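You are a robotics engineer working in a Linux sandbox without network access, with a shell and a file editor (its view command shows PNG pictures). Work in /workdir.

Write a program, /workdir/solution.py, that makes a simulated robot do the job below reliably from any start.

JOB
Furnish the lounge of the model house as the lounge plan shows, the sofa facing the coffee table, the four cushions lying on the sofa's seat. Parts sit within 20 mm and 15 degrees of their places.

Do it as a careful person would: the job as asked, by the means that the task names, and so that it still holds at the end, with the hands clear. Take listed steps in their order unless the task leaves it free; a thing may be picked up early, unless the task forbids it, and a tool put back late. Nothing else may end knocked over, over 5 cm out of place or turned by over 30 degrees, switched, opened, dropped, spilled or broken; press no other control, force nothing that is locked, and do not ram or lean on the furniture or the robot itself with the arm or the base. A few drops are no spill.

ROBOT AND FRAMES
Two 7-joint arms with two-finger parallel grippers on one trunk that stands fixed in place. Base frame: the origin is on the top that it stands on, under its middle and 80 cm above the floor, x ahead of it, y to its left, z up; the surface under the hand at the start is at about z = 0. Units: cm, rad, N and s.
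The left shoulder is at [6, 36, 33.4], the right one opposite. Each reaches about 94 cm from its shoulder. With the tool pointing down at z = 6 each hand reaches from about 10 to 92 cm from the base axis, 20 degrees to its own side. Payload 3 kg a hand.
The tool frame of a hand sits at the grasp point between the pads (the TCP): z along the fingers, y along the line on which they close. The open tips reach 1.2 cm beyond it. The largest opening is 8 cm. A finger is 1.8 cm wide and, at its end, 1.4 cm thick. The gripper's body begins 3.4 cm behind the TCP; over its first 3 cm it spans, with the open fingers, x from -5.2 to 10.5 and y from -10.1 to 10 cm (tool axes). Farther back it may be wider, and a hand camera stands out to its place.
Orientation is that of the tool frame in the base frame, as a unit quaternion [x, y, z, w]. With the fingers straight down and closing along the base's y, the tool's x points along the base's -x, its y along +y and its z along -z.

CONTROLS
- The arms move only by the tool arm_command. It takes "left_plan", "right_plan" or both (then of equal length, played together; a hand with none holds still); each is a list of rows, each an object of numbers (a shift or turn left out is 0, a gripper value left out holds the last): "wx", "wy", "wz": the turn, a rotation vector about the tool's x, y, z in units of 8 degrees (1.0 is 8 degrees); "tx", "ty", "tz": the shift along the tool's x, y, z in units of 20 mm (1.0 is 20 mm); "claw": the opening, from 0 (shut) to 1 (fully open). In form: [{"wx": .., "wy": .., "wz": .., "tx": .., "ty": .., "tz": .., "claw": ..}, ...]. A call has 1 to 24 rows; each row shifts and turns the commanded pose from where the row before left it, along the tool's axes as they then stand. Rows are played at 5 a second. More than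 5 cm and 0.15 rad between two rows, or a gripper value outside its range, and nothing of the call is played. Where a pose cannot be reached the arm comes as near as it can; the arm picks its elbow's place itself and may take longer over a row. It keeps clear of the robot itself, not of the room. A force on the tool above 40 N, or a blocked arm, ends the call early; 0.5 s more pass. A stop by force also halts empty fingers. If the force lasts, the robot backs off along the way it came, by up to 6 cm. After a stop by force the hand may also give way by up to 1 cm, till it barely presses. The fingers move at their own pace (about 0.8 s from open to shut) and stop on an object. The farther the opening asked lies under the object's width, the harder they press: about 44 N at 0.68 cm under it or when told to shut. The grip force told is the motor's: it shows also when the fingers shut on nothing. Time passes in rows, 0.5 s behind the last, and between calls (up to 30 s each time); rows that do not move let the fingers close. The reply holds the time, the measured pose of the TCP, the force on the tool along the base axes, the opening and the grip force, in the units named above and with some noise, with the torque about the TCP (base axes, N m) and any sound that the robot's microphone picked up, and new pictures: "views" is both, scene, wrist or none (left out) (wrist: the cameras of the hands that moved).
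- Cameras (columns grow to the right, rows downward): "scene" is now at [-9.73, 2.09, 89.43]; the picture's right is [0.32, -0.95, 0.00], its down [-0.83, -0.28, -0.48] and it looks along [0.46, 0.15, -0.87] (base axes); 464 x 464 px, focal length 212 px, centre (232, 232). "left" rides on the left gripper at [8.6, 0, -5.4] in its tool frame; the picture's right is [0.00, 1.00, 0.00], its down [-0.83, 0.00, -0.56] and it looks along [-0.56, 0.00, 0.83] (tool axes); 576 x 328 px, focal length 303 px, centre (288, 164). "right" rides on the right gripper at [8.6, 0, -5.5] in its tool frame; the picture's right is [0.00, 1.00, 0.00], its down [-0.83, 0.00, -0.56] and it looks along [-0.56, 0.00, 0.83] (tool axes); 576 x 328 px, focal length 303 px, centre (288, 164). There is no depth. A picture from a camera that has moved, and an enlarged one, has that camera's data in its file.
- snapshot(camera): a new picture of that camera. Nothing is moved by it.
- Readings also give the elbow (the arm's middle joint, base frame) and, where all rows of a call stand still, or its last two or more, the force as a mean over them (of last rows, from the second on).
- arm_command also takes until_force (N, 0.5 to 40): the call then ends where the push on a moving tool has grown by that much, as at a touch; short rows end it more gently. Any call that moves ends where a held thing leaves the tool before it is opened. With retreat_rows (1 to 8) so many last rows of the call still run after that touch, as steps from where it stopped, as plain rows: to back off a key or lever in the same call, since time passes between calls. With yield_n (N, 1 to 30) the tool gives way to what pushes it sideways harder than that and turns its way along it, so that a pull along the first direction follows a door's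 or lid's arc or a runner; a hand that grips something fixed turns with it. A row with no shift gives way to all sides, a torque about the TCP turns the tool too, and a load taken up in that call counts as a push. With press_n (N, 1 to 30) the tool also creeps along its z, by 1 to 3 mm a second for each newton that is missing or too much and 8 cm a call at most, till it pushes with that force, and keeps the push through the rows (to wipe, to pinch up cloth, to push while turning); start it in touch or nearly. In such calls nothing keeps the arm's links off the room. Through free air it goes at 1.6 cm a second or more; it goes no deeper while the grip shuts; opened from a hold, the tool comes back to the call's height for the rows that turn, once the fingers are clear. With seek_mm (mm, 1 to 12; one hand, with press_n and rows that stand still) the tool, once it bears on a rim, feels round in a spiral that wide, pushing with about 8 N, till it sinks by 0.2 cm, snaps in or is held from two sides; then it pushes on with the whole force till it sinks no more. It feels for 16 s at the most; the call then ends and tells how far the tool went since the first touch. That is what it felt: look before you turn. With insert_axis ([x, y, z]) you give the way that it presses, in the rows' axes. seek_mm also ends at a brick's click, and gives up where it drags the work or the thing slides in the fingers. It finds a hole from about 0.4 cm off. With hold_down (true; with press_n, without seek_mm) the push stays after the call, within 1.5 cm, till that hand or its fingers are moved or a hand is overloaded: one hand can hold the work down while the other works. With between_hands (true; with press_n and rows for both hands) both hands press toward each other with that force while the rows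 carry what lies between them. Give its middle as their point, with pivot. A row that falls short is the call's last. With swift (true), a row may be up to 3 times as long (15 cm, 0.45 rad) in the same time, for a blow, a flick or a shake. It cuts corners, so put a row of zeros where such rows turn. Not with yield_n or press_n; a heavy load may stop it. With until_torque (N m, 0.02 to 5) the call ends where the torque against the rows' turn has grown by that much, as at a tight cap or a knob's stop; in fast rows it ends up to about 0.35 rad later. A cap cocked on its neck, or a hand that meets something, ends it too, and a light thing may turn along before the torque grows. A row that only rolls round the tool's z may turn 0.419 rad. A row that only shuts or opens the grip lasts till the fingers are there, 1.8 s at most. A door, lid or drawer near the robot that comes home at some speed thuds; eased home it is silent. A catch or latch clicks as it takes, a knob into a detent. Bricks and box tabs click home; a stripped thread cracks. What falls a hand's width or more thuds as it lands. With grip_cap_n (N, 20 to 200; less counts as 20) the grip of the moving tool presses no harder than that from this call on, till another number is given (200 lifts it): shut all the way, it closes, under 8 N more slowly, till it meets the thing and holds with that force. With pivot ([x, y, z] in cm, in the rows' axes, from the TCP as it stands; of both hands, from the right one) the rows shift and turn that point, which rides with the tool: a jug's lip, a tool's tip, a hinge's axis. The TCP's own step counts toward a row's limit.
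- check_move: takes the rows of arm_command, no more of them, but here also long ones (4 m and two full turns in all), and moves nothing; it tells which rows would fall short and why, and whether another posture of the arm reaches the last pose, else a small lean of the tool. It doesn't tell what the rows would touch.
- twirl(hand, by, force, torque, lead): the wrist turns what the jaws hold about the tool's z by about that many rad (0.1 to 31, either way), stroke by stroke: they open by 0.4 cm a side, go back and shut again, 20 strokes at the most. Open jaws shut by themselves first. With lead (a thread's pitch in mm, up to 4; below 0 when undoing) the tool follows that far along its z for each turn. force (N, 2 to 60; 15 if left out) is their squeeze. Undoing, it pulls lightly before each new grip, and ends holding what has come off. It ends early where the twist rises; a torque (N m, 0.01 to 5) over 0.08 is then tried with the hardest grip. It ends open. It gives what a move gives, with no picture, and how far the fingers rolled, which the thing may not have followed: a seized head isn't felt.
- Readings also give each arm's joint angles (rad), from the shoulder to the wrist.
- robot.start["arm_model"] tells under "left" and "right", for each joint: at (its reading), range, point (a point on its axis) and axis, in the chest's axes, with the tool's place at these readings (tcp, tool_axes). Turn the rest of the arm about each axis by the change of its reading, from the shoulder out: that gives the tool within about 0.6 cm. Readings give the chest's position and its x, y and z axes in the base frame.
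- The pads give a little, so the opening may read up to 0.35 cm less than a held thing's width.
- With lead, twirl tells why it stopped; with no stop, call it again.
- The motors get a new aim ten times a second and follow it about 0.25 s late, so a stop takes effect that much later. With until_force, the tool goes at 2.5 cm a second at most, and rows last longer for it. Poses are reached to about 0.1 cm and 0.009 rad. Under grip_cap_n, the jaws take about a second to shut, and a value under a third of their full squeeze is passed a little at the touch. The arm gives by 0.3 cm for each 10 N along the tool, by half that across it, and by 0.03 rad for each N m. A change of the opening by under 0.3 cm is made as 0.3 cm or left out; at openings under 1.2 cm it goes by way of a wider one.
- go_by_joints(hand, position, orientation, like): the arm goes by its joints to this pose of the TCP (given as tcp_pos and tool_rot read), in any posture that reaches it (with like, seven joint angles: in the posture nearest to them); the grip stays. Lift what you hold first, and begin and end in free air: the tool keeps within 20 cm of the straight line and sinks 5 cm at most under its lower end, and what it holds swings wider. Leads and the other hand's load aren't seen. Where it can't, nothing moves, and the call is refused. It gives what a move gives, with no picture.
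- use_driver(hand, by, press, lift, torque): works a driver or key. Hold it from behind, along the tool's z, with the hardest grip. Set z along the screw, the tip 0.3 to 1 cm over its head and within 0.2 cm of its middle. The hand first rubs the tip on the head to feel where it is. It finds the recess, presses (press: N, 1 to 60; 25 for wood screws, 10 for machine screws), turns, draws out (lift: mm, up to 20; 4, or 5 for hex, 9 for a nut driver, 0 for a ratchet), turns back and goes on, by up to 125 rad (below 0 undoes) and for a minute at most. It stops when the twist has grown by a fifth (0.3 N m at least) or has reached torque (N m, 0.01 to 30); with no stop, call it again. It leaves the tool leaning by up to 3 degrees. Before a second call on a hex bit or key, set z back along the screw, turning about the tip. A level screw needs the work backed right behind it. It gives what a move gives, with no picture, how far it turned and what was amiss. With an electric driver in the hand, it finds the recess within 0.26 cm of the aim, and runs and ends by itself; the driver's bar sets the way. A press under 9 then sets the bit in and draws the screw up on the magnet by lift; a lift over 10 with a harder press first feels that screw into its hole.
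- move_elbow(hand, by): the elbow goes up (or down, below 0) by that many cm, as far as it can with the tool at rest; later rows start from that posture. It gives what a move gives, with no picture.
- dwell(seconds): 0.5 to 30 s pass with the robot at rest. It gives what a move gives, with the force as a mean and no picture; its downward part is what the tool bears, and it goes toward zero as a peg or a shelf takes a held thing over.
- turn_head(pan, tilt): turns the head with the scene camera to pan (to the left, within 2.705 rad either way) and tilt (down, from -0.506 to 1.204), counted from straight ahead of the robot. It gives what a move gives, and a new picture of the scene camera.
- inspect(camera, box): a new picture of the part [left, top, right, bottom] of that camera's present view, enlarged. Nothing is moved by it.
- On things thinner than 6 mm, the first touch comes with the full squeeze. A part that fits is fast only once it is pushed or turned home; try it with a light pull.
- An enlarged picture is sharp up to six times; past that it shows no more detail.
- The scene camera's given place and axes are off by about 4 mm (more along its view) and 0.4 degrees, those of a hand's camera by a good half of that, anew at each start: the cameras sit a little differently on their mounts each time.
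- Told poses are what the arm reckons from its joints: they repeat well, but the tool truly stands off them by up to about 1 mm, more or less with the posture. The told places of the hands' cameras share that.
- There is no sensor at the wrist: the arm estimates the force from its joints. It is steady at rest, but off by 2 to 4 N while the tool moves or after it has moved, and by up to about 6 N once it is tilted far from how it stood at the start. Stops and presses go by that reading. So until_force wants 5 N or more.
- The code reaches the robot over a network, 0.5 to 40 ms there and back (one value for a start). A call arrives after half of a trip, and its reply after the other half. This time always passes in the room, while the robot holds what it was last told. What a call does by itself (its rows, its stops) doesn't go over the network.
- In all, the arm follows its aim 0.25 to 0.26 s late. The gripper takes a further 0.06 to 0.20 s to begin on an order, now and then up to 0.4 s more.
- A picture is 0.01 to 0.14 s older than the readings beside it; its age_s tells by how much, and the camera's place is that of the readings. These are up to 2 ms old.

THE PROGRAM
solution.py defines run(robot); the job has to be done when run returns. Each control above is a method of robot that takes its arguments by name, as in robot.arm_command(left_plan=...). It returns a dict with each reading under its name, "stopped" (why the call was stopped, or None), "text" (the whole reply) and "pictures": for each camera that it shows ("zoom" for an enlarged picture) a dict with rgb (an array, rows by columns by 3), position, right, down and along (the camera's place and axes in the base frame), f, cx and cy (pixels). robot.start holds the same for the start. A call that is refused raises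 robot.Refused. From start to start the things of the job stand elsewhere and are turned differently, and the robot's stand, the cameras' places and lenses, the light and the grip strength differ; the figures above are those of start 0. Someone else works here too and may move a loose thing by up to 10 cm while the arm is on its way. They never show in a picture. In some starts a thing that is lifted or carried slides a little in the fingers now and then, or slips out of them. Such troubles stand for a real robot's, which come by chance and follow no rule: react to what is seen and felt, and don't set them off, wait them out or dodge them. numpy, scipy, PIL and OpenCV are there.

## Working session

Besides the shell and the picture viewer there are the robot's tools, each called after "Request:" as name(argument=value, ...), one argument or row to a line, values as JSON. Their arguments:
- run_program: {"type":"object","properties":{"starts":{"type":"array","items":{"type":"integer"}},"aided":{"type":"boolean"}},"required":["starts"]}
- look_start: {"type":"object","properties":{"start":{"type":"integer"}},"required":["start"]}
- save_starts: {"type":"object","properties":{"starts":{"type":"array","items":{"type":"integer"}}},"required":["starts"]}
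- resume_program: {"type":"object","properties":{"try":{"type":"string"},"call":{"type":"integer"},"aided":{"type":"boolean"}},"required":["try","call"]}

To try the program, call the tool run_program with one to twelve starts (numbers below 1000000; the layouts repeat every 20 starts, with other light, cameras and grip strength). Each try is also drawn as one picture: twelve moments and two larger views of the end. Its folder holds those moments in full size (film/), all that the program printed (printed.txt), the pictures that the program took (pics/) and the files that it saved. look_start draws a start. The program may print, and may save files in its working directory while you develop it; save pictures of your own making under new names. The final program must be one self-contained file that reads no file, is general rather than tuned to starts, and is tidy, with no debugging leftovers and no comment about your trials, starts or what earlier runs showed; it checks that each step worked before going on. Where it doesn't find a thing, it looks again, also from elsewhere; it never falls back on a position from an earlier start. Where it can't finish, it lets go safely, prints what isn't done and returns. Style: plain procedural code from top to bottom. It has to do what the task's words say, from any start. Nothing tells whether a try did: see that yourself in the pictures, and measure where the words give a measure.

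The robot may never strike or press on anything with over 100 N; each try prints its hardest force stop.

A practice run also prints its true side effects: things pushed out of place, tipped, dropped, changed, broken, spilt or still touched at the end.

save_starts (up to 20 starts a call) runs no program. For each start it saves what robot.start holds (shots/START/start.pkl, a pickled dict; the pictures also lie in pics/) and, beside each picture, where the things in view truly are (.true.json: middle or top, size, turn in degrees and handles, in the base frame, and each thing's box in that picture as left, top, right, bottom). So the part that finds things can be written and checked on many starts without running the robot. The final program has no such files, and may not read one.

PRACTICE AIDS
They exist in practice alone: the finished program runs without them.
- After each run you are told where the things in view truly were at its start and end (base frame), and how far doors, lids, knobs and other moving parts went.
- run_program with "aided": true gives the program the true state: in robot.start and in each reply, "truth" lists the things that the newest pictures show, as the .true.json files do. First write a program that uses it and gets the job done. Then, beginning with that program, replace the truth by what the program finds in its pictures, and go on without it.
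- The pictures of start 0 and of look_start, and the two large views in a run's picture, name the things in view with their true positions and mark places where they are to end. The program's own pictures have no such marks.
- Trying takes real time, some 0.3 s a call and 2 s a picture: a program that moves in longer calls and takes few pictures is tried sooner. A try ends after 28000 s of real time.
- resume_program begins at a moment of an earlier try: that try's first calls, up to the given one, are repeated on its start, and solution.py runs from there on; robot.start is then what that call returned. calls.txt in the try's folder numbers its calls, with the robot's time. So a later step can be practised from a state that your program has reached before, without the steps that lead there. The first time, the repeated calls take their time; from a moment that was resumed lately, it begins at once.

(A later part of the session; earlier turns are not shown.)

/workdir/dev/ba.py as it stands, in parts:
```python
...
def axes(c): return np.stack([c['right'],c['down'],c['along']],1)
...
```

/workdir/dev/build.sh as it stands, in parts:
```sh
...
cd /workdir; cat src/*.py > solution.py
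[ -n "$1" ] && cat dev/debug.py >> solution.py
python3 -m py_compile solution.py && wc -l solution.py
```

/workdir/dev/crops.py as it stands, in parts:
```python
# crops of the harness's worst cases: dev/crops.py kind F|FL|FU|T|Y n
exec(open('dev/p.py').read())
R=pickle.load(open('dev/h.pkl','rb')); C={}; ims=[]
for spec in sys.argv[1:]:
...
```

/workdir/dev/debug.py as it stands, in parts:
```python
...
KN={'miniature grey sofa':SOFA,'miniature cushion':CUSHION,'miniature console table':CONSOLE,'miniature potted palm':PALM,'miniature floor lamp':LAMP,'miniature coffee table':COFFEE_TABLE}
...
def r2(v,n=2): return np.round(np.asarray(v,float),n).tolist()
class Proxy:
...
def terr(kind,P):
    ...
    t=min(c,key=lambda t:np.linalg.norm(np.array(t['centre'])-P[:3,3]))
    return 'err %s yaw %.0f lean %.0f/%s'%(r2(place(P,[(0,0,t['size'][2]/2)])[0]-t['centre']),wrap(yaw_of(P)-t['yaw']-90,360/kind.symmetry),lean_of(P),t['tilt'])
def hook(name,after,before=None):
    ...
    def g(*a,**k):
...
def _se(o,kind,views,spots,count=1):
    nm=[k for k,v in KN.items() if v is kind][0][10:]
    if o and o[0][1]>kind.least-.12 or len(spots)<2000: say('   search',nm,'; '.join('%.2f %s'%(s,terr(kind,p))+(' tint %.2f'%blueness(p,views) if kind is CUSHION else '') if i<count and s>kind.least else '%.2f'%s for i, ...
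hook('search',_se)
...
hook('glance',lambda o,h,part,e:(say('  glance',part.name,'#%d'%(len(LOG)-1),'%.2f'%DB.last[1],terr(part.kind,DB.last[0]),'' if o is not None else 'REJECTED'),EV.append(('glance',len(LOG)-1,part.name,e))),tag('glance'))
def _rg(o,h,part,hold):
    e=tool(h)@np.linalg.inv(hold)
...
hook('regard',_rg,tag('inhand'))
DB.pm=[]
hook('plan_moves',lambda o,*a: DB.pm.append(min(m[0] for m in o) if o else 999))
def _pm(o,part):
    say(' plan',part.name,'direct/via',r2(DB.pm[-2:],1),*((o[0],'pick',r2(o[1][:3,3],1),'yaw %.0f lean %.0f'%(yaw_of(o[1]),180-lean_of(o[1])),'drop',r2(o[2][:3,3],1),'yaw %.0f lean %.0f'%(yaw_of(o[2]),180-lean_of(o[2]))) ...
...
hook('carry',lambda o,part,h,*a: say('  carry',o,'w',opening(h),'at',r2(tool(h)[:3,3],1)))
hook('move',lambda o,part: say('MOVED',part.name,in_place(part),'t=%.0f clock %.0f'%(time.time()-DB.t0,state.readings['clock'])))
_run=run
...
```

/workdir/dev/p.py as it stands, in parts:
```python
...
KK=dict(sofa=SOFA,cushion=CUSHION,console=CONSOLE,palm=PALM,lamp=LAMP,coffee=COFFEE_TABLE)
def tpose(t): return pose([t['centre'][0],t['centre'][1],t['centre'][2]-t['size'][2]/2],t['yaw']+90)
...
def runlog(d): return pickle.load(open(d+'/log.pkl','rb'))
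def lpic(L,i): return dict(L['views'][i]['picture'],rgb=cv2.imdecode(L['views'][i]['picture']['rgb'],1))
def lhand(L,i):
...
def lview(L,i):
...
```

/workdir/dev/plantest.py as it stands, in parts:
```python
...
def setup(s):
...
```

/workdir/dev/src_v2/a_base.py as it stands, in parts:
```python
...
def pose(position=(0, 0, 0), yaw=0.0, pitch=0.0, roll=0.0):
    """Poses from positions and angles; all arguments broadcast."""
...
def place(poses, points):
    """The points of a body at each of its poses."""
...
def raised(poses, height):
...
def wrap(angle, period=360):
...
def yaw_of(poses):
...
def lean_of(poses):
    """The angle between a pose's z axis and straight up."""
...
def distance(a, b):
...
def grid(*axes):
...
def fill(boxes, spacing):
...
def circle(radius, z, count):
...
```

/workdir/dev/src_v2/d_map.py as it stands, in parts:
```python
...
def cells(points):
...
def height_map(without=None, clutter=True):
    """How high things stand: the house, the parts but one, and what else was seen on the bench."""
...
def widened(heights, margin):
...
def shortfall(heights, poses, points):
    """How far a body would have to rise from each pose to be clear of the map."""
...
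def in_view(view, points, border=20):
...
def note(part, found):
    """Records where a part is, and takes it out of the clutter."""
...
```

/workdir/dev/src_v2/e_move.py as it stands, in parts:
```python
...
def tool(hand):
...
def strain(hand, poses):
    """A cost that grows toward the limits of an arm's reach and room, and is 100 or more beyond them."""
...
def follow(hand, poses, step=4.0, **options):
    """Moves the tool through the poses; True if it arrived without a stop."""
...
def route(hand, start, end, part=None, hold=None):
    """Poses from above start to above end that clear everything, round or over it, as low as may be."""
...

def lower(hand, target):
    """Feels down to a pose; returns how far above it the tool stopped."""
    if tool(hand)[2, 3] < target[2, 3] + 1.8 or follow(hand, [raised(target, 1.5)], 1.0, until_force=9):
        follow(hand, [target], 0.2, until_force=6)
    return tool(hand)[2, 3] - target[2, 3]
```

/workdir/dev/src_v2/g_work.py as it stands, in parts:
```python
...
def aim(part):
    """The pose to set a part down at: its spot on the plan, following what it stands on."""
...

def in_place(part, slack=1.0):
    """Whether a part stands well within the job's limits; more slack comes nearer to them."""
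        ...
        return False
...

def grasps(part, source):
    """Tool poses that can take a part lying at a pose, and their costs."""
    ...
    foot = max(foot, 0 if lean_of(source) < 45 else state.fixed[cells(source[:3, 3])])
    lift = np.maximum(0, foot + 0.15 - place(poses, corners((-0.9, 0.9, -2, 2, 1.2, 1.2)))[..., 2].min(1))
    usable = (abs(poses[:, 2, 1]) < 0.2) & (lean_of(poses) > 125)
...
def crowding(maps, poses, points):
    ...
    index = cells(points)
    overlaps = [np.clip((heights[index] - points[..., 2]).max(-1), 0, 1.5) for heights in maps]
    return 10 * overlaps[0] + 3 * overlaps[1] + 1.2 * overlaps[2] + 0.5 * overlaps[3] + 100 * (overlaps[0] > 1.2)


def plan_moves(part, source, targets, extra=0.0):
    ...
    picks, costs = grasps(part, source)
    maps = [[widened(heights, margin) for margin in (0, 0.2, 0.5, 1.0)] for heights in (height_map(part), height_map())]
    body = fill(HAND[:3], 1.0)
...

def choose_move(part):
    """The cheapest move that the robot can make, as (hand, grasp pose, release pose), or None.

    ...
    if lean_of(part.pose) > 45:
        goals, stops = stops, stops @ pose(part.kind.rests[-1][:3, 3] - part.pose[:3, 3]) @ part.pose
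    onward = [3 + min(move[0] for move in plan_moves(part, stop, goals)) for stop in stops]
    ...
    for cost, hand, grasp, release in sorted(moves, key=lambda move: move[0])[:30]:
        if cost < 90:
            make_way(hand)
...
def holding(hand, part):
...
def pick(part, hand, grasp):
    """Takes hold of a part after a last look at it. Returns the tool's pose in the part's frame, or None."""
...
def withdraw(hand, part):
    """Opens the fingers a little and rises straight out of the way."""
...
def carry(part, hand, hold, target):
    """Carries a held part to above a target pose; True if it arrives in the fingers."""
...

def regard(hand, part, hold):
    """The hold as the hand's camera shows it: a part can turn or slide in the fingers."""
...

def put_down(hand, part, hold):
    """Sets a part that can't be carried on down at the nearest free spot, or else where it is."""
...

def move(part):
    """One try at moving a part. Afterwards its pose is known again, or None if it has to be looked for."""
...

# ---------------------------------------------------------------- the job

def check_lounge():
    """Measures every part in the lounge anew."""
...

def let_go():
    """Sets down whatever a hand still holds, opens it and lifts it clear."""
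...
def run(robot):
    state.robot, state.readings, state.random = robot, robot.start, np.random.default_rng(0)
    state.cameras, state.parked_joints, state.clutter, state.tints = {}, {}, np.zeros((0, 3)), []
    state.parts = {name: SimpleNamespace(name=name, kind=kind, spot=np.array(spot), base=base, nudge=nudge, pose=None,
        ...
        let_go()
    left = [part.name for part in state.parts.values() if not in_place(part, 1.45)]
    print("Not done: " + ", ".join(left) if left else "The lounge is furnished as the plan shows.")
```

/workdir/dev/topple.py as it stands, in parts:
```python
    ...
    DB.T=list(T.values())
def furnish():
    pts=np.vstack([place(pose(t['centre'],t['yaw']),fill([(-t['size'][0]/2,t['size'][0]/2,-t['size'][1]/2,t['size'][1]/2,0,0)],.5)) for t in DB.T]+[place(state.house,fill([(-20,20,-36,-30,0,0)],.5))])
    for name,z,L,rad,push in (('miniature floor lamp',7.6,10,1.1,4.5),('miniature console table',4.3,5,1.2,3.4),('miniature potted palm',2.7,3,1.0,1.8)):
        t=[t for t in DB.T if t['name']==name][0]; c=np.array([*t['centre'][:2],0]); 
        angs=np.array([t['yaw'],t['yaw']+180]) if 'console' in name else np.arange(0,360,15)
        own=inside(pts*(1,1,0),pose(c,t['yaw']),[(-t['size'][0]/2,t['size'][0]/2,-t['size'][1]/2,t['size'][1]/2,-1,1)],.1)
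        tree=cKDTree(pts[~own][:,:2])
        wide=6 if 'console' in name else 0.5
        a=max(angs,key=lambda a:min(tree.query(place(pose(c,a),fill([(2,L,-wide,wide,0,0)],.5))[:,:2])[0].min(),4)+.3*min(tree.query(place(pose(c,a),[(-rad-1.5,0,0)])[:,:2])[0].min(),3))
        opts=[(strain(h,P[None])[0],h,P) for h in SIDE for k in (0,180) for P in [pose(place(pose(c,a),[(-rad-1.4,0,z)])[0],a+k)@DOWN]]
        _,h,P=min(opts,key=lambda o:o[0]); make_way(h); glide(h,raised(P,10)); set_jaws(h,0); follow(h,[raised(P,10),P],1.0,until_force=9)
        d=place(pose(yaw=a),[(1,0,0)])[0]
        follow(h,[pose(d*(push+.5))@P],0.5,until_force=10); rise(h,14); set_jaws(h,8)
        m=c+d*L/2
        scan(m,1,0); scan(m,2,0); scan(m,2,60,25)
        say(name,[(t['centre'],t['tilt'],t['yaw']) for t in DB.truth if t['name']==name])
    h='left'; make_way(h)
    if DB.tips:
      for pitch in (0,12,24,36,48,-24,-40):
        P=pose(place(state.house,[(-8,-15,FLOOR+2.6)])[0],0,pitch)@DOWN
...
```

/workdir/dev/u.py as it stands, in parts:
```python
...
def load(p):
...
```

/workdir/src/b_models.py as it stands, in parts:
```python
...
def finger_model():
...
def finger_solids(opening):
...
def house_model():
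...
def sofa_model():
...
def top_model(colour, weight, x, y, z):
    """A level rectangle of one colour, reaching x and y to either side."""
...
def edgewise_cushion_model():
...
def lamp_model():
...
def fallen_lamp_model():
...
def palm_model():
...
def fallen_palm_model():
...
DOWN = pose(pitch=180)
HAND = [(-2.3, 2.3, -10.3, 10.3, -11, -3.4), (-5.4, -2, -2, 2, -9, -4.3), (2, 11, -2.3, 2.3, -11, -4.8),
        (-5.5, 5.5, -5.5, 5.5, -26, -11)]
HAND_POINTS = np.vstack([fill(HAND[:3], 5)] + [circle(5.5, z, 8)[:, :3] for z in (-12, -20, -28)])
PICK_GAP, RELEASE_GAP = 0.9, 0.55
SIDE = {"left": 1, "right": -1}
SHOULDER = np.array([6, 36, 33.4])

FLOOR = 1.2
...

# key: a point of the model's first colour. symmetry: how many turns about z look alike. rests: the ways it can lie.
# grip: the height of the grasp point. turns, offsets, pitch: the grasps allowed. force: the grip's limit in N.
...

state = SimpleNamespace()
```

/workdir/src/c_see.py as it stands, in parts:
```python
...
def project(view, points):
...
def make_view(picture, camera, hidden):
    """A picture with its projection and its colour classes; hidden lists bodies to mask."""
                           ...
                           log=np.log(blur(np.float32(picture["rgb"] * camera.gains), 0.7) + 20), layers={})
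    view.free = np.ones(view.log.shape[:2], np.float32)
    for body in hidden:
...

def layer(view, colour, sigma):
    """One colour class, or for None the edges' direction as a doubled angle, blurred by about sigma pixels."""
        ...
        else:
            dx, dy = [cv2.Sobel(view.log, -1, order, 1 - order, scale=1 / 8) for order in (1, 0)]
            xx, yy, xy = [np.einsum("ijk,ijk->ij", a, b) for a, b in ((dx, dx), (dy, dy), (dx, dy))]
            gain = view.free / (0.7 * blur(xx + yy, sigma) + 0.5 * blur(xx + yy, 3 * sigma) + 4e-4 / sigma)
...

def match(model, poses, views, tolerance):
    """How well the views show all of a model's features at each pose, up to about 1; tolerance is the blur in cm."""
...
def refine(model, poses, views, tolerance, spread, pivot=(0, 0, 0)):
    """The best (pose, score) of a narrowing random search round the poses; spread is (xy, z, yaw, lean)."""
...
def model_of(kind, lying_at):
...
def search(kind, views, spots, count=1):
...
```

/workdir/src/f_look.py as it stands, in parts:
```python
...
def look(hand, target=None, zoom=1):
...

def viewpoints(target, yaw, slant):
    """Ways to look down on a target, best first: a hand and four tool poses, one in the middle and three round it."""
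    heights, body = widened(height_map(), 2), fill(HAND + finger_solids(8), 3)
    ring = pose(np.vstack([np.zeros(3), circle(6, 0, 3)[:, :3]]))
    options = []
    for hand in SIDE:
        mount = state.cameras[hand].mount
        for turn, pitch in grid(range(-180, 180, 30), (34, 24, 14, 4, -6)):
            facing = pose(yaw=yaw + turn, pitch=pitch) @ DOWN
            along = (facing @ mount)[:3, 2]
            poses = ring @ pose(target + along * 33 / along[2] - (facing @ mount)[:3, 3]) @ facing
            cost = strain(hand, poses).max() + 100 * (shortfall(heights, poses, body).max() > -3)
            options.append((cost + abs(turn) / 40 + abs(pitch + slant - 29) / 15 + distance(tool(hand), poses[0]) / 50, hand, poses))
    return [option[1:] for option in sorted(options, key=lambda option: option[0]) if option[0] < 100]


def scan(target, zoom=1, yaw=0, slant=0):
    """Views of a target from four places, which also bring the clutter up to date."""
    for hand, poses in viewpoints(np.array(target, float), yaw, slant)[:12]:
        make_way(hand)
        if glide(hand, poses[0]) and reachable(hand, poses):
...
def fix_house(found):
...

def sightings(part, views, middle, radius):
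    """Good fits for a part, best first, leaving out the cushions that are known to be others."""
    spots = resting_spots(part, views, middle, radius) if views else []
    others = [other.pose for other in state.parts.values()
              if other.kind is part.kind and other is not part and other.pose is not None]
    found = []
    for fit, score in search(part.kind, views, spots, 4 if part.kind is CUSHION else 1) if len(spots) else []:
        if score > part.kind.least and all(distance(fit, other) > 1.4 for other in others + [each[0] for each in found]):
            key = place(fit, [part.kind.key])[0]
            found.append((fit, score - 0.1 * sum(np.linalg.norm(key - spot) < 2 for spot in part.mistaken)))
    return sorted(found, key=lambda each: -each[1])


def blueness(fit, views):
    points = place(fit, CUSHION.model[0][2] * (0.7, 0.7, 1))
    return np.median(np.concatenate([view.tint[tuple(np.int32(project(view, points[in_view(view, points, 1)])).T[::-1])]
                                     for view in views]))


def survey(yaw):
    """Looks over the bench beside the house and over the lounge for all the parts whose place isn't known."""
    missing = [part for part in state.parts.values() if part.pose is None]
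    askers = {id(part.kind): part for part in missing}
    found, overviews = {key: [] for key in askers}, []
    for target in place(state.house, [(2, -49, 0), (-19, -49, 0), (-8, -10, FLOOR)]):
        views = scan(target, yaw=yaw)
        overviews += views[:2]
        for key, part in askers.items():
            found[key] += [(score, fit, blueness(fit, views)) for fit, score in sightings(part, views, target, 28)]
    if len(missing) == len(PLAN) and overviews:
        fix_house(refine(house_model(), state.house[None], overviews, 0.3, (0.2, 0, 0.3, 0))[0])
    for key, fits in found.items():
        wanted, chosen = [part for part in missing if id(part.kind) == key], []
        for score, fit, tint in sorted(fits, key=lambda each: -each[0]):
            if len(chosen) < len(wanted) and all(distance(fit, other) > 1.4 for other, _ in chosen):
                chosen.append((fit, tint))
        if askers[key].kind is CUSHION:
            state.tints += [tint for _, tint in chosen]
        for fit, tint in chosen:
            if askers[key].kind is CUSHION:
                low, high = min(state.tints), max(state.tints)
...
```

View /workdir/v/a.png

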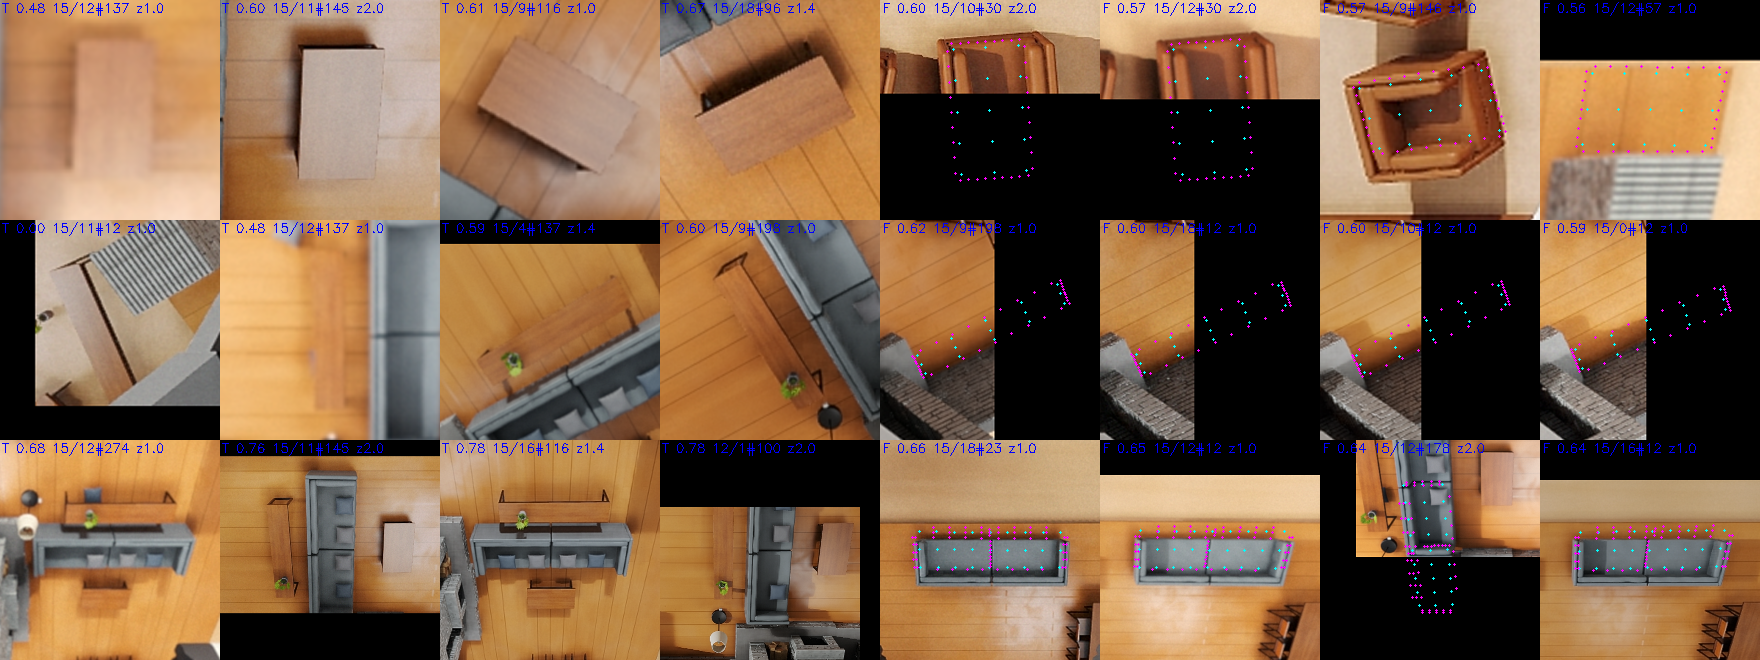

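```bash
cd /workdir && cat > dev/h2.py <<'E'
# rescoring of cached true/false poses under variants of the edge layer
exec(open('dev/p.py').read())
import multiprocessing as mp
cv2.setNumThreads(1)
R=pickle.load(open('dev/h.pkl','rb'))
src=open('src/c_see.py').read(); src=src[src.index('def layer'):src.index('def match')]
VAR=[(1.73,.71,.82,4e-4),(1.73,.71,2.5,4e-4),(1.73,1.5,4,4e-4),(1.2,1.0,4,4e-4),(1.73,.71,2.5,1.5e-4),(1.73,1,6,4e-4)]
def one(d):
    global layer
    L=runlog(d); out=[]; sc={e[1][0]:e[1] for e in L['events'] if e[0]=='scan' and e[1]}
    Q=[r for r in R if r[3]==d and r[1] in('coffee','console') and (r[5]>.45 if r[0]=='F' else r[7]['centre'][2]-r[7]['size'][2]/2>.8 and r[7]['tilt']<9)]
    for i in sorted({r[4] for r in Q}):
        views=[lview(L,k) for k in sc[i]]; res=[]
        for a,b,c,fl in VAR:
            M=np.float32([[a/3,a/3,a/3],[-b,0,b],[-c/2,c,-c/2]])
            for v in views: v.layers={}; v.log2=cv2.transform(v.log,M)
            exec(src.replace('view.log','view.log2').replace('4e-4',str(fl)),globals())
            res.append([refine(KK[r[1]].rests[0][1],(r[6] if r[0]=='F' else tpose(r[7]))[None],views,.1,(.1,0,1.5,0),KK[r[1]].key)[1] for r in Q if r[4]==i])
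        out+=[(r[0],r[1],r[2]>1,x) for r,x in zip([r for r in Q if r[4]==i],np.array(res).T)]
    return out
with mp.Pool(2) as p: O=sum(p.map(one,sorted({r[3] for r in R}),1),[])
for kn in ('coffee','console'):
    for z in (0,1):
        T=np.array([o[3] for o in O if o[:3]==('T',kn,z)]); F=np.array([o[3] for o in O if o[:3]==('F',kn,z)])
        print(kn,z,'Tmin',T.min(0).round(2),'Tmed',np.median(T,0).round(2),'Fmax',F.max(0).round(2),'Fmed',np.median(F,0).round(2))
E
time python3 dev/h2.py
```

```text
coffee 0 Tmin [0.48 0.54 0.6  0.59 0.58 0.61] Tmed [0.62 0.65 0.69 0.67 0.68 0.69] Fmax [0.57 0.57 0.57 0.55 0.6  0.56] Fmed [0.47 0.47 0.47 0.46 0.48 0.47]
coffee 1 Tmin [0.61 0.62 0.66 0.63 0.66 0.65] Tmed [0.69 0.75 0.81 0.81 0.79 0.82] Fmax [0.6  0.59 0.58 0.56 0.59 0.57] Fmed [0.5  0.5  0.49 0.48 0.5  0.49]
console 0 Tmin [0.48 0.57 0.59 0.56 0.6  0.55] Tmed [0.62 0.65 0.67 0.67 0.67 0.69] Fmax [0.62 0.62 0.64 0.61 0.64 0.63] Fmed [0.51 0.51 0.51 0.49 0.52 0.5 ]
console 1 Tmin [0.6  0.64 0.65 0.64 0.66 0.66] Tmed [0.69 0.7  0.73 0.71 0.73 0.73] Fmax [0.53 0.53 0.54 0.54 0.54 0.54] Fmed [0.47 0.47 0.48 0.47 0.49 0.48]
real	0m48.056s
user	1m32.090s
sys	0m0.453s
```

```bash
cd /workdir && cat > dev/ed.py <<'E'
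def sub(f,a,b):
    f='/workdir/'+f; s=open(f).read(); assert s.count(a)==1,(f,a,s.count(a)); open(f,'w').write(s.replace(a,b))
def between(f,a,b,new):
    f='/workdir/'+f; s=open(f).read(); i=s.index(a); j=s.index(b,i) if b else len(s); open(f,'w').write(s[:i]+new+s[j:])
A,B,C,D,M,F,G=['src/'+n+'.py' for n in 'a_base b_models c_see d_map e_move f_look g_work'.split()]
E
python3 - <<'E'
exec(open('/workdir/dev/ed.py').read())
sub(C,'''            dx, dy = [cv2.Sobel(view.log, -1, order, 1 - order, scale=1 / 8) for order in (1, 0)]
''','''            channels = cv2.transform(view.log, np.array([[0.58, 0.58, 0.58], [-1.5, 0, 1.5], [-2, 4, -2]]))
            dx, dy = [cv2.Sobel(channels, -1, order, 1 - order, scale=1 / 8) for order in (1, 0)]
''')
between(B,'# key: a point','state = Simple','''# rests: the ways a kind of part stands or lies, each with its model. least: the score that a close look must reach.
# key: the point that the camera aims at. symmetry: how many turns about z look alike. grip: the grasp point's height.
# turns, offsets, pitch: the grasps allowed. force: the grip's limit in N.
ROUND = range(0, 360, 15)
SOFA = SimpleNamespace(
    rests=[(pose(), sofa_model())], least=0.68, key=(0, 0, 3), symmetry=1, radius=10.1,
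    solids=[(-9.7, 9.7, -2.9, 2.9, 0, 2.1), (-9.7, 9.7, -2.9, -1.6, 0, 3.9),
            (-9.7, -8.3, -2.9, 2.9, 0, 3.9), (8.3, 9.7, -2.9, 2.9, 0, 3.9)],
    grip=1.9, width=5.8, turns=(0, 180), offsets=(0, -2, 2, -4, 4), pitch=24, force=40)
COFFEE_TABLE = SimpleNamespace(
    rests=[(pose(), top_model("wood", 0.1, 3.4, 1.9, 2.1))], least=0.6, key=(0, 0, 2.1), symmetry=2, radius=3.9,
    solids=[(-3.4, 3.4, -1.9, 1.9, 0, 2.1)],
    grip=2.0, width=3.8, turns=(0, 180), offsets=(0, -1, 1, -2, 2), pitch=24, force=30)
CONSOLE = SimpleNamespace(
    rests=[(pose(), top_model("wood", 0.1, 6.2, 1.2, 3.7))], least=0.58, key=(0, 0, 3.7), symmetry=2, radius=6.3,
    solids=[(-6.2, 6.2, -1.2, 1.2, 0, 3.7)],
    grip=3.6, width=2.4, turns=(0, 180), offsets=(0, -1, 1, -2, 2, -3.5, 3.5), pitch=24, force=30)
CUSHION = SimpleNamespace(
    rests=[(pose(), top_model("grey", 0.3, 1, 1, 0.42)), (pose((0, 0, 1.05), pitch=90), edgewise_cushion_model())],
    least=0.58, key=(0, 0, 0.6), symmetry=4, radius=1.4,
    solids=[(-1.05, 1.05, -1.05, 1.05, 0, 0.8)],
    grip=1.23, width=2.0, turns=(0, 90, 180, 270), offsets=(0, -0.5, 0.5), pitch=48, force=20)
LAMP = SimpleNamespace(
    rests=[(pose(), lamp_model()), (pose((0, 0, 1.1), pitch=90), fallen_lamp_model())],
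    least=0.55, key=(0, 0, 3.5), symmetry=1, radius=1.1,
    solids=[(-1.45, 1.05, -1.05, 1.05, 0, 0.5), (-0.2, 0.2, -0.2, 0.2, 0, 7), (-1.1, 1.1, -1.1, 1.1, 6.3, 8.35)],
    grip=7.2, width=2.15, turns=ROUND, offsets=(0,), pitch=84, force=20)
PALM = SimpleNamespace(
    rests=[(pose(), palm_model()), (pose((0, 0, 0.36), pitch=75), fallen_palm_model())],
    least=0.58, key=(0, 0, 1.5), symmetry=1, radius=1.0,
    solids=[(-0.45, 0.45, -0.45, 0.45, 0, 1), (-0.9, 0.6, -1.05, 1.05, 1, 2.1)],
    grip=1.35, width=2.0, turns=ROUND, offsets=(0,), pitch=84, force=20)

# The lounge plan in the house's frame, in the order of work: name, kind, spot, what it stands on, and the few
# millimetres toward the coffee table by which it is set off its spot to leave room for a finger.
PLAN = [("lamp", LAMP, (9.25, -16.8, FLOOR), None, 0),
        ("sofa", SOFA, (-1.0, -10.5, FLOOR), None, 0.3),
        ("back blue cushion", CUSHION, (4.8, -9.78, FLOOR + 2.1), "sofa", 0.7),
        ("back grey cushion", CUSHION, (1.0, -9.78, FLOOR + 2.1), "sofa", 0.7),
        ("front grey cushion", CUSHION, (-3.0, -9.78, FLOOR + 2.1), "sofa", 0.7),
        ("front blue cushion", CUSHION, (-6.8, -9.78, FLOOR + 2.1), "sofa", 0.7),
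        ("console", CONSOLE, (-1.0, -15.55, FLOOR), None, -0.85),
        ("palm", PALM, (2.5, -15.6, FLOOR + 3.7), "console", 0.05),
        ("coffee table", COFFEE_TABLE, (-1.0, -1.8, FLOOR), None, 0)]

''')
between(M,'def lower(',None,'''def lower(hand, target):
    """Feels down to a pose, slowly at the last; returns how far above it the tool stopped."""
    if tool(hand)[2, 3] < target[2, 3] + 1.3 or follow(hand, [raised(target, 1.0)], 0.3, until_force=7):
        follow(hand, [target], 0.15, until_force=6)
    return tool(hand)[2, 3] - target[2, 3]
''')
between(F,'def viewpoints(','def scan(','''def viewpoints(target, yaw, slant):
    """Ways to look down on a target, best first: a hand and four tool poses, one in the middle and three round it."""
    heights, body = widened(height_map(), 2), fill(HAND + finger_solids(8), 3)
    ring = pose(np.vstack([np.zeros(3), circle(6, 0, 3)[:, :3]]))
    options = []
    for hand in SIDE:
        mount = state.cameras[hand].mount
        for turn, pitch in grid(range(-180, 180, 30), (34, 24, 14, 4)):
            facing = pose(yaw=yaw + turn, pitch=pitch) @ DOWN
            along = (facing @ mount)[:3, 2]
            poses = ring @ pose(target + along * 33 / along[2] - (facing @ mount)[:3, 3]) @ facing
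            sight = np.linspace(target, (poses @ mount)[:, :3, 3], 30)[2:]
            cost = strain(hand, poses).max() + 100 * (shortfall(heights, poses, body).max() > -3)
            cost += (state.fixed[cells(sight)] + 1 > sight[..., 2]).any(0).sum()
            cost += abs(turn) / 40 + abs(pitch + slant - 29) / 10 + distance(tool(hand), poses[0]) / 50
            options.append((cost, hand, poses))
    return [option[1:] for option in sorted(options, key=lambda option: option[0]) if option[0] < 100]


''')
between(F,'def sightings(',None,'''def sightings(part, views, middle, radius):
    """Good fits for a part, best first, leaving out the cushions that are known to be others.

    A wide search takes weaker fits, which a close look then has to confirm. A fit as fallen over counts for less."""
    kind, wide = part.kind, radius > 5
    spots = resting_spots(part, views, middle, radius) if views else []
    taken = [other.pose for other in state.parts.values() if other.kind is kind and other is not part and other.pose is not None]
    found = []
    for fit, score in search(kind, views, spots, 5 if kind is CUSHION else 1) if len(spots) else []:
        if lean_of(fit) > 45:
            score -= 1 if wide and kind is CUSHION else 0.12 if kind is CUSHION else 0.05
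        if score > kind.least - 0.06 * wide and all(distance(fit, other) > 1.4 for other in taken):
            key = place(fit, [kind.key])[0]
            found.append((fit, score - 0.1 * sum(np.linalg.norm(key - spot) < 2 for spot in part.mistaken)))
    return sorted(found, key=lambda each: -each[1])


def blueness(fit, views):
    points = place(fit, fill([(-0.5, 0.5, -0.5, 0.5, 0.6, 0.6)], 0.25))
    return np.median(np.concatenate([view.tint[tuple(np.int32(project(view, points[in_view(view, points, 1)])).T[::-1])]
                                     for view in views]))


def survey(yaw):
    """Looks over the bench beside the house and over the lounge for all the parts whose place isn't known."""
    missing = [part for part in state.parts.values() if part.pose is None]
    askers = {id(part.kind): part for part in missing}
    found, overviews = {key: [] for key in askers}, []
    for target in place(state.house, [(5, -49, 0), (-8, -49, 0), (-21, -49, 0), (-8, -10, FLOOR)]):
        views = scan(target, yaw=yaw)
        overviews += views[:2]
        for key, part in askers.items():
            found[key] += [(score, fit, part.kind is CUSHION and blueness(fit, views))
                           for fit, score in sightings(part, views, target, 28)]
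    if len(missing) == len(PLAN) and overviews:
        fix_house(refine(house_model(), state.house[None], overviews, 0.3, (0.2, 0, 0.3, 0))[0])
    for key, fits in found.items():
        wanted, chosen = [part for part in missing if id(part.kind) == key], []
        for score, fit, tint in sorted(fits, key=lambda each: -each[0]):
            if len(chosen) < len(wanted) and all(distance(fit, other) > 1.4 for other, _ in chosen):
                chosen.append((fit, tint))
        for fit, tint in sorted(chosen, key=lambda each: -abs(each[1] - BLUE_TINT)):
            wanted.sort(key=lambda part: ("blue" in part.name) != (tint > BLUE_TINT))
            note(wanted.pop(0), fit)


def look_near(part, middle, radius, yaw):
    """Looks for a part near a point, enlarged if that is a small area; True if it is there."""
    part.pose = None
    zoom = 1 if radius > 5 else float(np.clip(9 / part.kind.radius, 1, 2))
    fits = sightings(part, scan(middle, zoom, yaw, 20 * (part.kind is LAMP)), middle, radius)
    if fits:
        note(part, fits[0][0])
    return bool(fits)


def locate(part):
    """Brings a part's pose up to date from close by; looks wider and from other sides if it isn't where it was."""
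    origin = part.last_seen
    if origin is not None and look_near(part, origin, 4.5, 0):
        return True
    for nearby, yaw in ((True, 0), (True, 90), (False, 0), (False, -90)):
        if not nearby:
            survey(yaw)
        elif origin is not None:
            look_near(part, origin, 16, yaw)
        if part.pose is not None:
            if look_near(part, part.last_seen, 4.5, yaw + 30):
                return True
            part.mistaken.append(part.last_seen)
    part.last_seen = origin
    return False


def glance(hand, part, expected):
    """One close picture of a part that should be at a pose; its pose as seen, or None."""
    kind = part.kind
    views = [look(hand, place(expected, [kind.key])[0], 1 if kind.radius > 2 or kind is LAMP else 2)]
    seeds = pose(grid(*[np.arange(-0.6, 0.61, 0.15)] * 2, [0])) @ expected
    found, score = refine(model_of(kind, expected), seeds, views, 0.12, (0.1, 0, 6 / kind.radius, 0), kind.key)
    return found if score > kind.least - 0.08 else None
''')
sub(B,'PICK_GAP, RELEASE_GAP = 0.9, 0.55\n','PICK_GAP, RELEASE_GAP = 0.9, 0.55\nBLUE_TINT = 0.085\n')
between(G,'def in_place(','def grasps(','''def in_place(part, slack=0.0):
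    """Whether a part stands well within the job's limits; a slack of up to 1 comes nearer to them."""
    if part.pose is None or not supported(part):
        return False
    turn = wrap(yaw_of(part.pose) - yaw_of(state.house), 360 / part.kind.symmetry)
    return (distance(part.pose, state.house @ pose(part.spot)) < 1.45 + 0.35 * slack
            and distance(part.pose, aim(part)) < 0.7 + 0.5 * slack and lean_of(part.pose) < 10
            and abs(turn) < min(9 + 4 * slack, 40 * (1 + slack) / part.kind.radius))


def supported(part):
    """Whether what a part is to stand on is in its place."""
    return part.base is None or in_place(state.parts[part.base], 1)


''')
sub(G,'foot + 0.15 - place','foot + 0.03 - place')
sub(G,'''    overlaps = [np.clip((heights[index] - points[..., 2]).max(-1), 0, 1.5) for heights in maps]
    return 10 * overlaps[0] + 3 * overlaps[1] + 1.2 * overlaps[2] + 0.5 * overlaps[3] + 100 * (overlaps[0] > 1.2)
''','''    overlaps = np.array([np.maximum(heights[index] - points[..., 2], 0).max(-1) for heights in maps])
    return (10, 3, 1.2, 0.5) @ np.minimum(overlaps[:4], 1.5) + 0.08 * overlaps[4] + 100 * (overlaps[0] > 1.2)
''')
sub(G,'(0, 0.2, 0.5, 1.0)] for','(0, 0.2, 0.5, 1, 2)] for')
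sub(G,'def choose_move(part):\n    """The cheapest move that the robot can make, as (hand, grasp pose, release pose), or None.','def choose_move(part, limit):\n    """The cheapest move under a limit that the robot can make, as (hand, grasp pose, release pose), or None.')
sub(G,'part.kind.rests[-1][:3, 3]','part.kind.rests[-1][0][:3, 3]')
sub(G,'if cost < 90:','if cost < limit:')
between(G,'def regard(','def put_down(','')
between(G,'def move(part)','# ---------------------------------------------------------------- the job','''def move(part, hand, grasp, release):
    """One try at moving a part. Afterwards its pose is known again, or None if it has to be looked for."""
    target = release @ np.linalg.inv(grasp) @ part.pose
    hold = pick(part, hand, grasp)
    if hold is None:
        return
    release = target @ hold
    arrived = (carry(part, hand, hold, target) and follow(hand, [raised(release, tool(hand)[2, 3] - release[2, 3])], 1.0)
               and lower(hand, raised(release, -0.3)) < 1.3)
    if holding(hand, part) and not arrived:
        put_down(hand, part, hold)
    resting = tool(hand) @ np.linalg.inv(hold)
    part.pose, part.last_seen = None, place(resting, [part.kind.key])[0]
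    part.last_seen[2] = min(part.last_seen[2], 5)
    withdraw(hand, part)
    if distance(resting, target) < 1.5:
        seen = glance(hand, part, raised(resting, target[2, 3] - resting[2, 3]))
        if seen is not None:
            note(part, seen)


''')
between(G,'def furnish(','def let_go(','''def furnish():
    """Moves the parts in the plan's order, then checks them all, and goes round again for what is amiss.

    A part that is hemmed in waits for a later round, when its neighbours may be gone."""
    for limit, slack in ((9, 0), (18, 0), (90, 0.3), (90, 0.6), (90, 1)):
        for part in state.parts.values():
            for _ in range(4):
                if in_place(part, slack) or not supported(part) or not locate(part) or in_place(part, slack):
                    break
                chosen = choose_move(part, limit)
                if chosen is None:
                    break
                move(part, *chosen)
        check_lounge()
        if all(in_place(part, slack) for part in state.parts.values()):
            return


''')
sub(G,'state.cameras, state.parked_joints, state.clutter, state.tints = {}, {}, np.zeros((0, 3)), []','state.cameras, state.parked_joints, state.clutter = {}, {}, np.zeros((0, 3))')
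sub(G,'in_place(part, 1.45)','in_place(part, 1)')
f='dev/debug.py'
between(f,'def _rg(','DB.pm=[]','')
sub(f,'def _pm(o,part):','def _pm(o,part,limit):')
sub(f,"hook('move',lambda o,part:","hook('move',lambda o,part,*a:")
sub(f,"if o and o[0][1]>kind.least-.12 or len(spots)<2000:","if o and o[0][1]>kind.least-.06 or len(spots)<2000:")
sub(f,"if i<count and s>kind.least else '%.2f'%s for i,(p,s) in enumerate(o[:count+1])","if i<count and s>kind.least-.06 else '%.2f'%s for i,(p,s) in enumerate([x for x in o if kind is not CUSHION or len(spots)<2000 or lean_of(x[0])<45][:count+1])")
sub(f,"return 'err %s yaw %.0f lean %.0f/%s'%(r2(place(P,[(0,0,t['size'][2]/2)])[0]-t['centre'])","return 'err %s yaw %.0f lean %.0f/%s'%(','.join('%.2f'%x for x in place(P,[(0,0,t['size'][2]/2)])[0]-t['centre'])")
E
cat > dev/h3.py <<'E'
# house, finger and glance scores over the logs
exec(open('dev/p.py').read())
import multiprocessing as mp
cv2.setNumThreads(1)
def one(d):
    L=runlog(d); o=[]; G=[]
    for i in range(3):
        e=L['views'][i]; h=lhand(L,i); state.readings=e['readings']; v=lview(L,i); cam=SimpleNamespace(shift=np.zeros(3),gains=L['gains'][h]); v=make_view(lpic(L,i),cam,[])
        f,s=refine(finger_model(),pose(grid(*[np.arange(-1.2,1.21,.15)]*3))@tool(h),[v],.1,(.1,.1,0,0)); sh=v.axes@(tool(h)-f)[:3,3]
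        ref=[x['shift'] for k,x in enumerate(L['views']) if k>3 and lhand(L,k)==h]
        o.append('%.2f'%s+('(%.2f)'%np.linalg.norm(sh-ref[0]) if ref else ''))
    model=house_model(); views=[lview(L,3)]; y=25
    spots=grid(np.arange(28,66,.8),np.arange(y-25,y+55,.8),[0],np.arange(-15,16,1.5)); poses=pose(spots[:,:3],spots[:,3]); poses=poses[np.argsort(-match(model[:3],poses,views,.5))[:6000]]
    f,s=refine(model,poses,views,.5,(.5,0,1,0))
    f2=refine(model,f[None],[lview(L,k) for e in [e for e in L['events'] if e[0]=='scan'][:3] for k in e[1][:2]],.3,(.2,0,.3,0))[0]
    print(d[5:],'fingers',*o,'house %.2f'%s,f[:2,3].round(2),'%.1f'%yaw_of(f),f2[:2,3].round(2),'%.2f'%yaw_of(f2))
    for e in L['events']:
        if e[0]=='glance':
            kind=[p[1] for p in PLAN if p[0]==e[2]][0]; T=[t for t in L['views'][e[1]]['truth'] if KN.get(t['name']) is kind]
            if not T: continue
            ex=e[3].copy(); t=min(T,key=lambda t:np.linalg.norm(ex[:3,3]-t['centre']))
            if t['tilt']>20 or lean_of(ex)>45: continue
            ex[2,3]=min((0,1.2,3.3,4.9),key=lambda z:abs(z-tpose(t)[2,3])); good=distance(ex,tpose(t))<1
            if not good: continue
            views=[lview(L,e[1])]; r=[]
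            for off in (0,1.8):
                P,s=refine(model_of(kind,ex),pose(grid(*[np.arange(-.6,.61,.15)]*2,[0])+(off*.7,off*.7,0))@ex,views,.12,(.1,0,6/kind.radius,0),kind.key); r.append((s,terr(kind,P,[t])))
            G.append((e[2].split()[-1],ex[2,3]>1,r[0][0],r[1][0] if np.hypot(*r[1][1][:2])>.7 else 0,*r[0][1][:4],d,e[1]))
    return G
with mp.Pool(2) as p: G=sum(p.map(one,sys.argv[1:] or ['runs/012_start1']+sorted(glob.glob('runs/01[56]_*')),1),[])
for k in sorted({g[:2] for g in G}):
    Q=[g for g in G if g[:2]==k]; X=np.array([g[2:8] for g in Q]); w=Q[X[:,0].argmin()]
    print(k[0],'lounge' if k[1] else 'bench',len(X),'true',np.percentile(X[:,0],[0,25,50]).round(2),w[-2:],'off',X[:,1].max().round(2),'xy max %.2f'%np.hypot(X[:,2],X[:,3]).max(),'yaw max %.0f'%abs(X[:,5]).max())
E
time python3 dev/h3.py
```

```text
012_start1 fingers 1.03(0.04) 0.96(0.00) 1.02(0.00) house 0.85 [44.79 25.74] 0.1 [44.75 26.02] 0.19
015_start11 fingers 1.03(0.02) 1.00(0.00) 0.95(0.01) house 0.96 [39.78 56.21] 0.3 [39.97 56.23] 0.08
015_start16 fingers 1.02(0.01) 0.98(0.00) 0.99(0.01) house 0.89 [44.86 26.06] 0.1 [44.86 26.04] 0.24
015_start4 fingers 1.02(0.03) 0.96(0.00) 0.99(0.00) house 0.85 [44.66 26.05] 0.1 [44.77 26.04] 0.17
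016_start2 fingers 1.04(0.08) 0.95(0.01) 1.02(0.00) house 0.89 [44.81 25.76] 0.0 [45.04 26.04] -0.03
016_start3 fingers 1.03(0.04) 0.98(0.01) 0.96(0.01) house 0.95 [44.97 55.98] 0.0 [45.03 56.03] -0.02
016_start5 fingers 1.02(0.03) 0.97(0.00) 0.98(0.00) house 0.89 [44.74 26.17] 0.4 [45.04 25.94] 0.09
015_start0 fingers 1.00(0.04) 0.97(0.00) 0.99(0.00) house 0.94 [44.71 45.81] 0.1 [44.81 45.96] 0.16
015_start10 fingers 1.02(0.03) 0.96(0.00) 0.98(0.00) house 0.94 [44.75 45.82] 0.2 [44.82 45.92] 0.12
015_start12 fingers 1.02(0.04) 0.95(0.00) 1.02(0.01) house 0.86 [44.91 25.86] -0.0 [44.95 25.91] 0.04
015_start18 fingers 1.03(0.01) 0.92(0.00) 0.97(0.00) house 0.94 [44.77 65.89] 0.1 [44.88 66.  ] 0.16
015_start9 fingers 0.92(0.03) 0.97(0.00) 0.93(0.00) house 0.95 [39.65 51.12] 0.3 [39.85 51.2 ] 0.15
console bench 9 true [0.74 0.8  0.89] ('runs/015_start9', 55) off 0.48 xy max 0.21 yaw max 1
console lounge 9 true [0.6  0.69 0.75] ('runs/015_start18', 43) off 0.53 xy max 0.44 yaw max 1
cushion bench 48 true [0.59 0.9  0.91] ('runs/015_start18', 67) off 0.53 xy max 0.50 yaw max 9
cushion lounge 40 true [0.67 0.75 0.8 ] ('runs/015_start18', 62) off 0.51 xy max 0.44 yaw max 2
lamp bench 8 true [0.65 0.77 0.79] ('runs/015_start9', 27) off 0.22 xy max 0.15 yaw max 4
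lamp lounge 6 true [0.78 0.78 0.79] ('runs/015_start10', 22) off 0.16 xy max 0.16 yaw max 9
palm bench 8 true [0.67 0.7  0.72] ('runs/015_start10', 85) off 0.42 xy max 0.24 yaw max 80
palm lounge 12 true [0.72 0.76 0.79] ('runs/015_start12', 173) off 0.31 xy max 0.18 yaw max 26
sofa lounge 20 true [0.74 0.76 0.76] ('runs/015_start4', 45) off 0.48 xy max 0.29 yaw max 1
table bench 9 true [0.83 0.84 0.94] ('runs/015_start12', 34) off 0.5 xy max 0.17 yaw max 1
table lounge 9 true [0.85 0.87 0.91] ('runs/015_start18', 36) off 0.28 xy max 0.14 yaw max 0
real	0m18.371s
user	0m34.637s
sys	0m0.972s
```

```bash
cd /workdir && sed -i 's/return found if score > kind.least - 0.08 else None/return found if score > kind.least - 0.03 else None/' src/f_look.py && cat dev/plantest.py
```

```text
exec(open('dev/p.py').read())
def setup(s):
    D=data(s); T=truths(D)
    state.readings={}
    for h in SIDE:
        P=parking(h); state.readings[h+'_tcp_pos']=P[:3,3]; state.readings[h+'_tool_rot']=Rotation.from_matrix(P[:3,:3]).as_quat()
    state.parts = {name: SimpleNamespace(name=name, kind=kind, spot=np.array(spot), base=base, nudge=nudge, pose=None,last_seen=None, failed=[], mistaken=[]) for name, kind, spot, base, nudge in PLAN}
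    fix_house(pose(D['H'])); cl=[np.zeros((0,3))]
    for t in T:
        if t['name'] in KN:
            p=[p for p in state.parts.values() if p.kind is KN[t['name']] and p.pose is None]
            if p:
                p[0].pose=tpose(t)
                if t['tilt']>45: p[0].pose=pose((*t['centre'][:2],.42),t['yaw'],77)@pose((0,0,-1))
                p[0].last_seen=p[0].pose[:3,3]
        elif 'size' in t and t['name']!='model house' and t['centre'][1]<D['H'][1]-36:
            a,b,c=np.array(t['size'])/2
            cl.append(place(pose(t['centre'],t['yaw']),fill([(-a,a,-b,b,c,c)],.2)))
    state.clutter=np.vstack(cl); state.clutter=state.clutter[state.clutter[:,2]>.25]
if __name__=='__main__':
  reachable=lambda *a: True; make_way=lambda h: None
  _pm=plan_moves; PM=[]
  def plan_moves(*a): o=_pm(*a); PM.append(round(float(min(m[0] for m in o)),1)); return o
  for s in map(int,sys.argv[1:]):
    setup(s); t0=time.time(); print('layout',s)
    for p in state.parts.values():
        for k in range(4):
            if p.pose is None or in_place(p): break
            o=choose_move(p)
            if o is None: print('  ',p.name,'NONE',PM[-2:],p.pose[:2,3]); break
            h,g,r=o; print('  %-18s'%p.name,PM[-2:],h,g[:2,3].round(0),'yaw %.0f lean %.0f ->'%(yaw_of(g),180-lean_of(g)),r[:2,3].round(0),'yaw %.0f lean %.0f'%(yaw_of(r),180-lean_of(r)))
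            p.pose=r@np.linalg.inv(g)@p.pose; p.last_seen=p.pose[:3,3]
    print('  t',round(time.time()-t0))
```

```bash
cd /workdir && python3 - <<'E'
exec(open('/workdir/dev/ed.py').read())
between('dev/plantest.py',"  for s in map(int",None,'''  cv2.setNumThreads(1)
  for s in map(int,sys.argv[1:]):
    setup(s); t0=time.time(); out='%2d'%s
    for limit in (9,18,90):
      for p in state.parts.values():
        for k in range(4):
            if p.pose is None or in_place(p) or not supported(p): break
            o=choose_move(p,limit); nm=p.name.split()[-1][:4] if p.kind is not CUSHION else 'c'
            if o is None: out+=' (%s %.0f)'%(nm,min(PM[-2:])); break
            h,g,r=o; z=route(h,g,r,p,np.linalg.inv(p.pose)@g)[:,2,3].max()-max(g[2,3],r[2,3])
            p.pose=r@np.linalg.inv(g)@p.pose; p.last_seen=p.pose[:3,3]
            out+=' %s%s:%s%.0f'%(nm,'' if in_place(p) else '>',h[0],min(PM[-2:]))+('/%.0f'%(180-lean_of(g)) if lean_of(g)<179 else '')+('^%.0f'%z if z>9 else '')
    print(out,'t',round(time.time()-t0),flush=True)
''')
E
(python3 dev/plantest.py 0 1 2 3 4 5 6 7 8 9 > /tmp/p1.txt 2>&1 & python3 dev/plantest.py 10 11 12 13 14 15 16 17 18 19 > /tmp/p2.txt 2>&1; wait); cat /tmp/p1.txt /tmp/p2.txt
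```

```text
 0 lamp:l2 sofa:r9/24 c:l7 c:l3 c:l5 c:l6/12 cons:l4 palm:l1 tabl:l1 t 15
 1 lamp:l3 sofa:r1 (c 22) c:l6 c:l2 c:r5 cons:l6 palm:r1 tabl:l1 c>:r14/12 c:l4 t 17
 2 lamp:r2 sofa:r1 c:l5/12 c:r5 c:l2 c:l4 cons:l4^9 palm:l1 tabl:l1 t 14
 3 lamp:l2^9 sofa:l3 c:l5/12 c>:r6 c:l3 c:l5 c:l7/24 cons:l7^9 palm:l4/12 tabl:l1 t 16
 4 lamp:l3 sofa:r1 c:l5 c>:l7 c:l3 c:l3 c:l8 cons:l4^9 palm:l2 tabl:l1 t 16
 5 lamp:l4 sofa:r1 c:l6/12 c:l3 c:l4 c:r4 cons:l7 palm:l2 tabl:l1 t 15
 6 lamp:l2^9 (sofa 9) cons:r6/12 palm:l0 tabl:l1 (sofa 29) sofa>:l29/12 sofa:l20^10 c:l5 c:l7/12 c:l4 c:l8/12 t 20
 7 lamp:l2^9 sofa:r9/24 c:l8/12 c:l3 c:l5 c:l6/12 cons:l5 palm:l1 tabl:l1 t 15
 8 lamp:r4/24 sofa:r1 c:l5 c:l3 c:l3 c:l4 cons:l6 palm:l1 tabl:l1 t 15
 9 lamp>:r6 lamp:l1^9 (sofa 14) cons:l4/12 palm:l3 tabl:l2 (sofa 33) sofa>:l33/24^14 sofa:l23^14 c:l5 c:l6 c:l5/12 c:l7/24 t 23
10 lamp:l3 sofa:r9/24 (c 9) c:l3 c:l4 c:l5/12 cons:l4 (palm 23) tabl:l1 c>:r8 c:l4 palm>:r11/5 palm>:l6/29 palm:l1 t 23
11 lamp:l4/12 (sofa 9) cons:l4/24 palm:l4 tabl:l1 (sofa 33) sofa>:l33/12 sofa:l22^10 c>:r9 c:l4 c>:r7 c:l3 c:l5 c:l7/24 t 22
12 lamp:r3 sofa:r1 c:l6 c:l5/12 c:l3 (c 13) cons:l7 palm:l1 tabl:l1 c>:l12/12 c:r3 t 17
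13 lamp:l3 sofa:r1 c:r6/12 c:l3 c:l5/12 c:r4 cons:l3 palm:l1 tabl:l1 t 14
14 lamp:l5^9 sofa:r1 c:l4/12 c:l3 (c 9) c:l6/12 cons:l9/12 palm:l2 tabl:l1 c>:r10/12 c:l3 t 16
15 lamp:r3 sofa:r1 c:l8/12 c:l3 c:l5 c:l4/12 cons:l9/12 palm:l1 tabl:l1 t 14
16 lamp:r3 sofa:r1 (c 11) c:l8/12^35 c:l2 (c 16) cons:l4 palm:l1 tabl:l1 c>:l10 c:l4 c>:l15 c:r3 t 19
17 lamp:l5 sofa:r1 (c 9) c:l2 c:l2 c:l8 cons:l4^9 palm:l1 tabl:r1 c:l4 t 16
18 lamp:l2 sofa:l1 c:l8/12 c>:r6 c:l3 c:l2 c>:r7 c:l3 cons:l8 palm:l1 tabl:l3 t 17
19 lamp:l2^9 sofa:l2 c:l7 c:l7/12 c:l9/36 c>:r8 c:l4 cons:l6 palm:l1 tabl:l3 t 16
```

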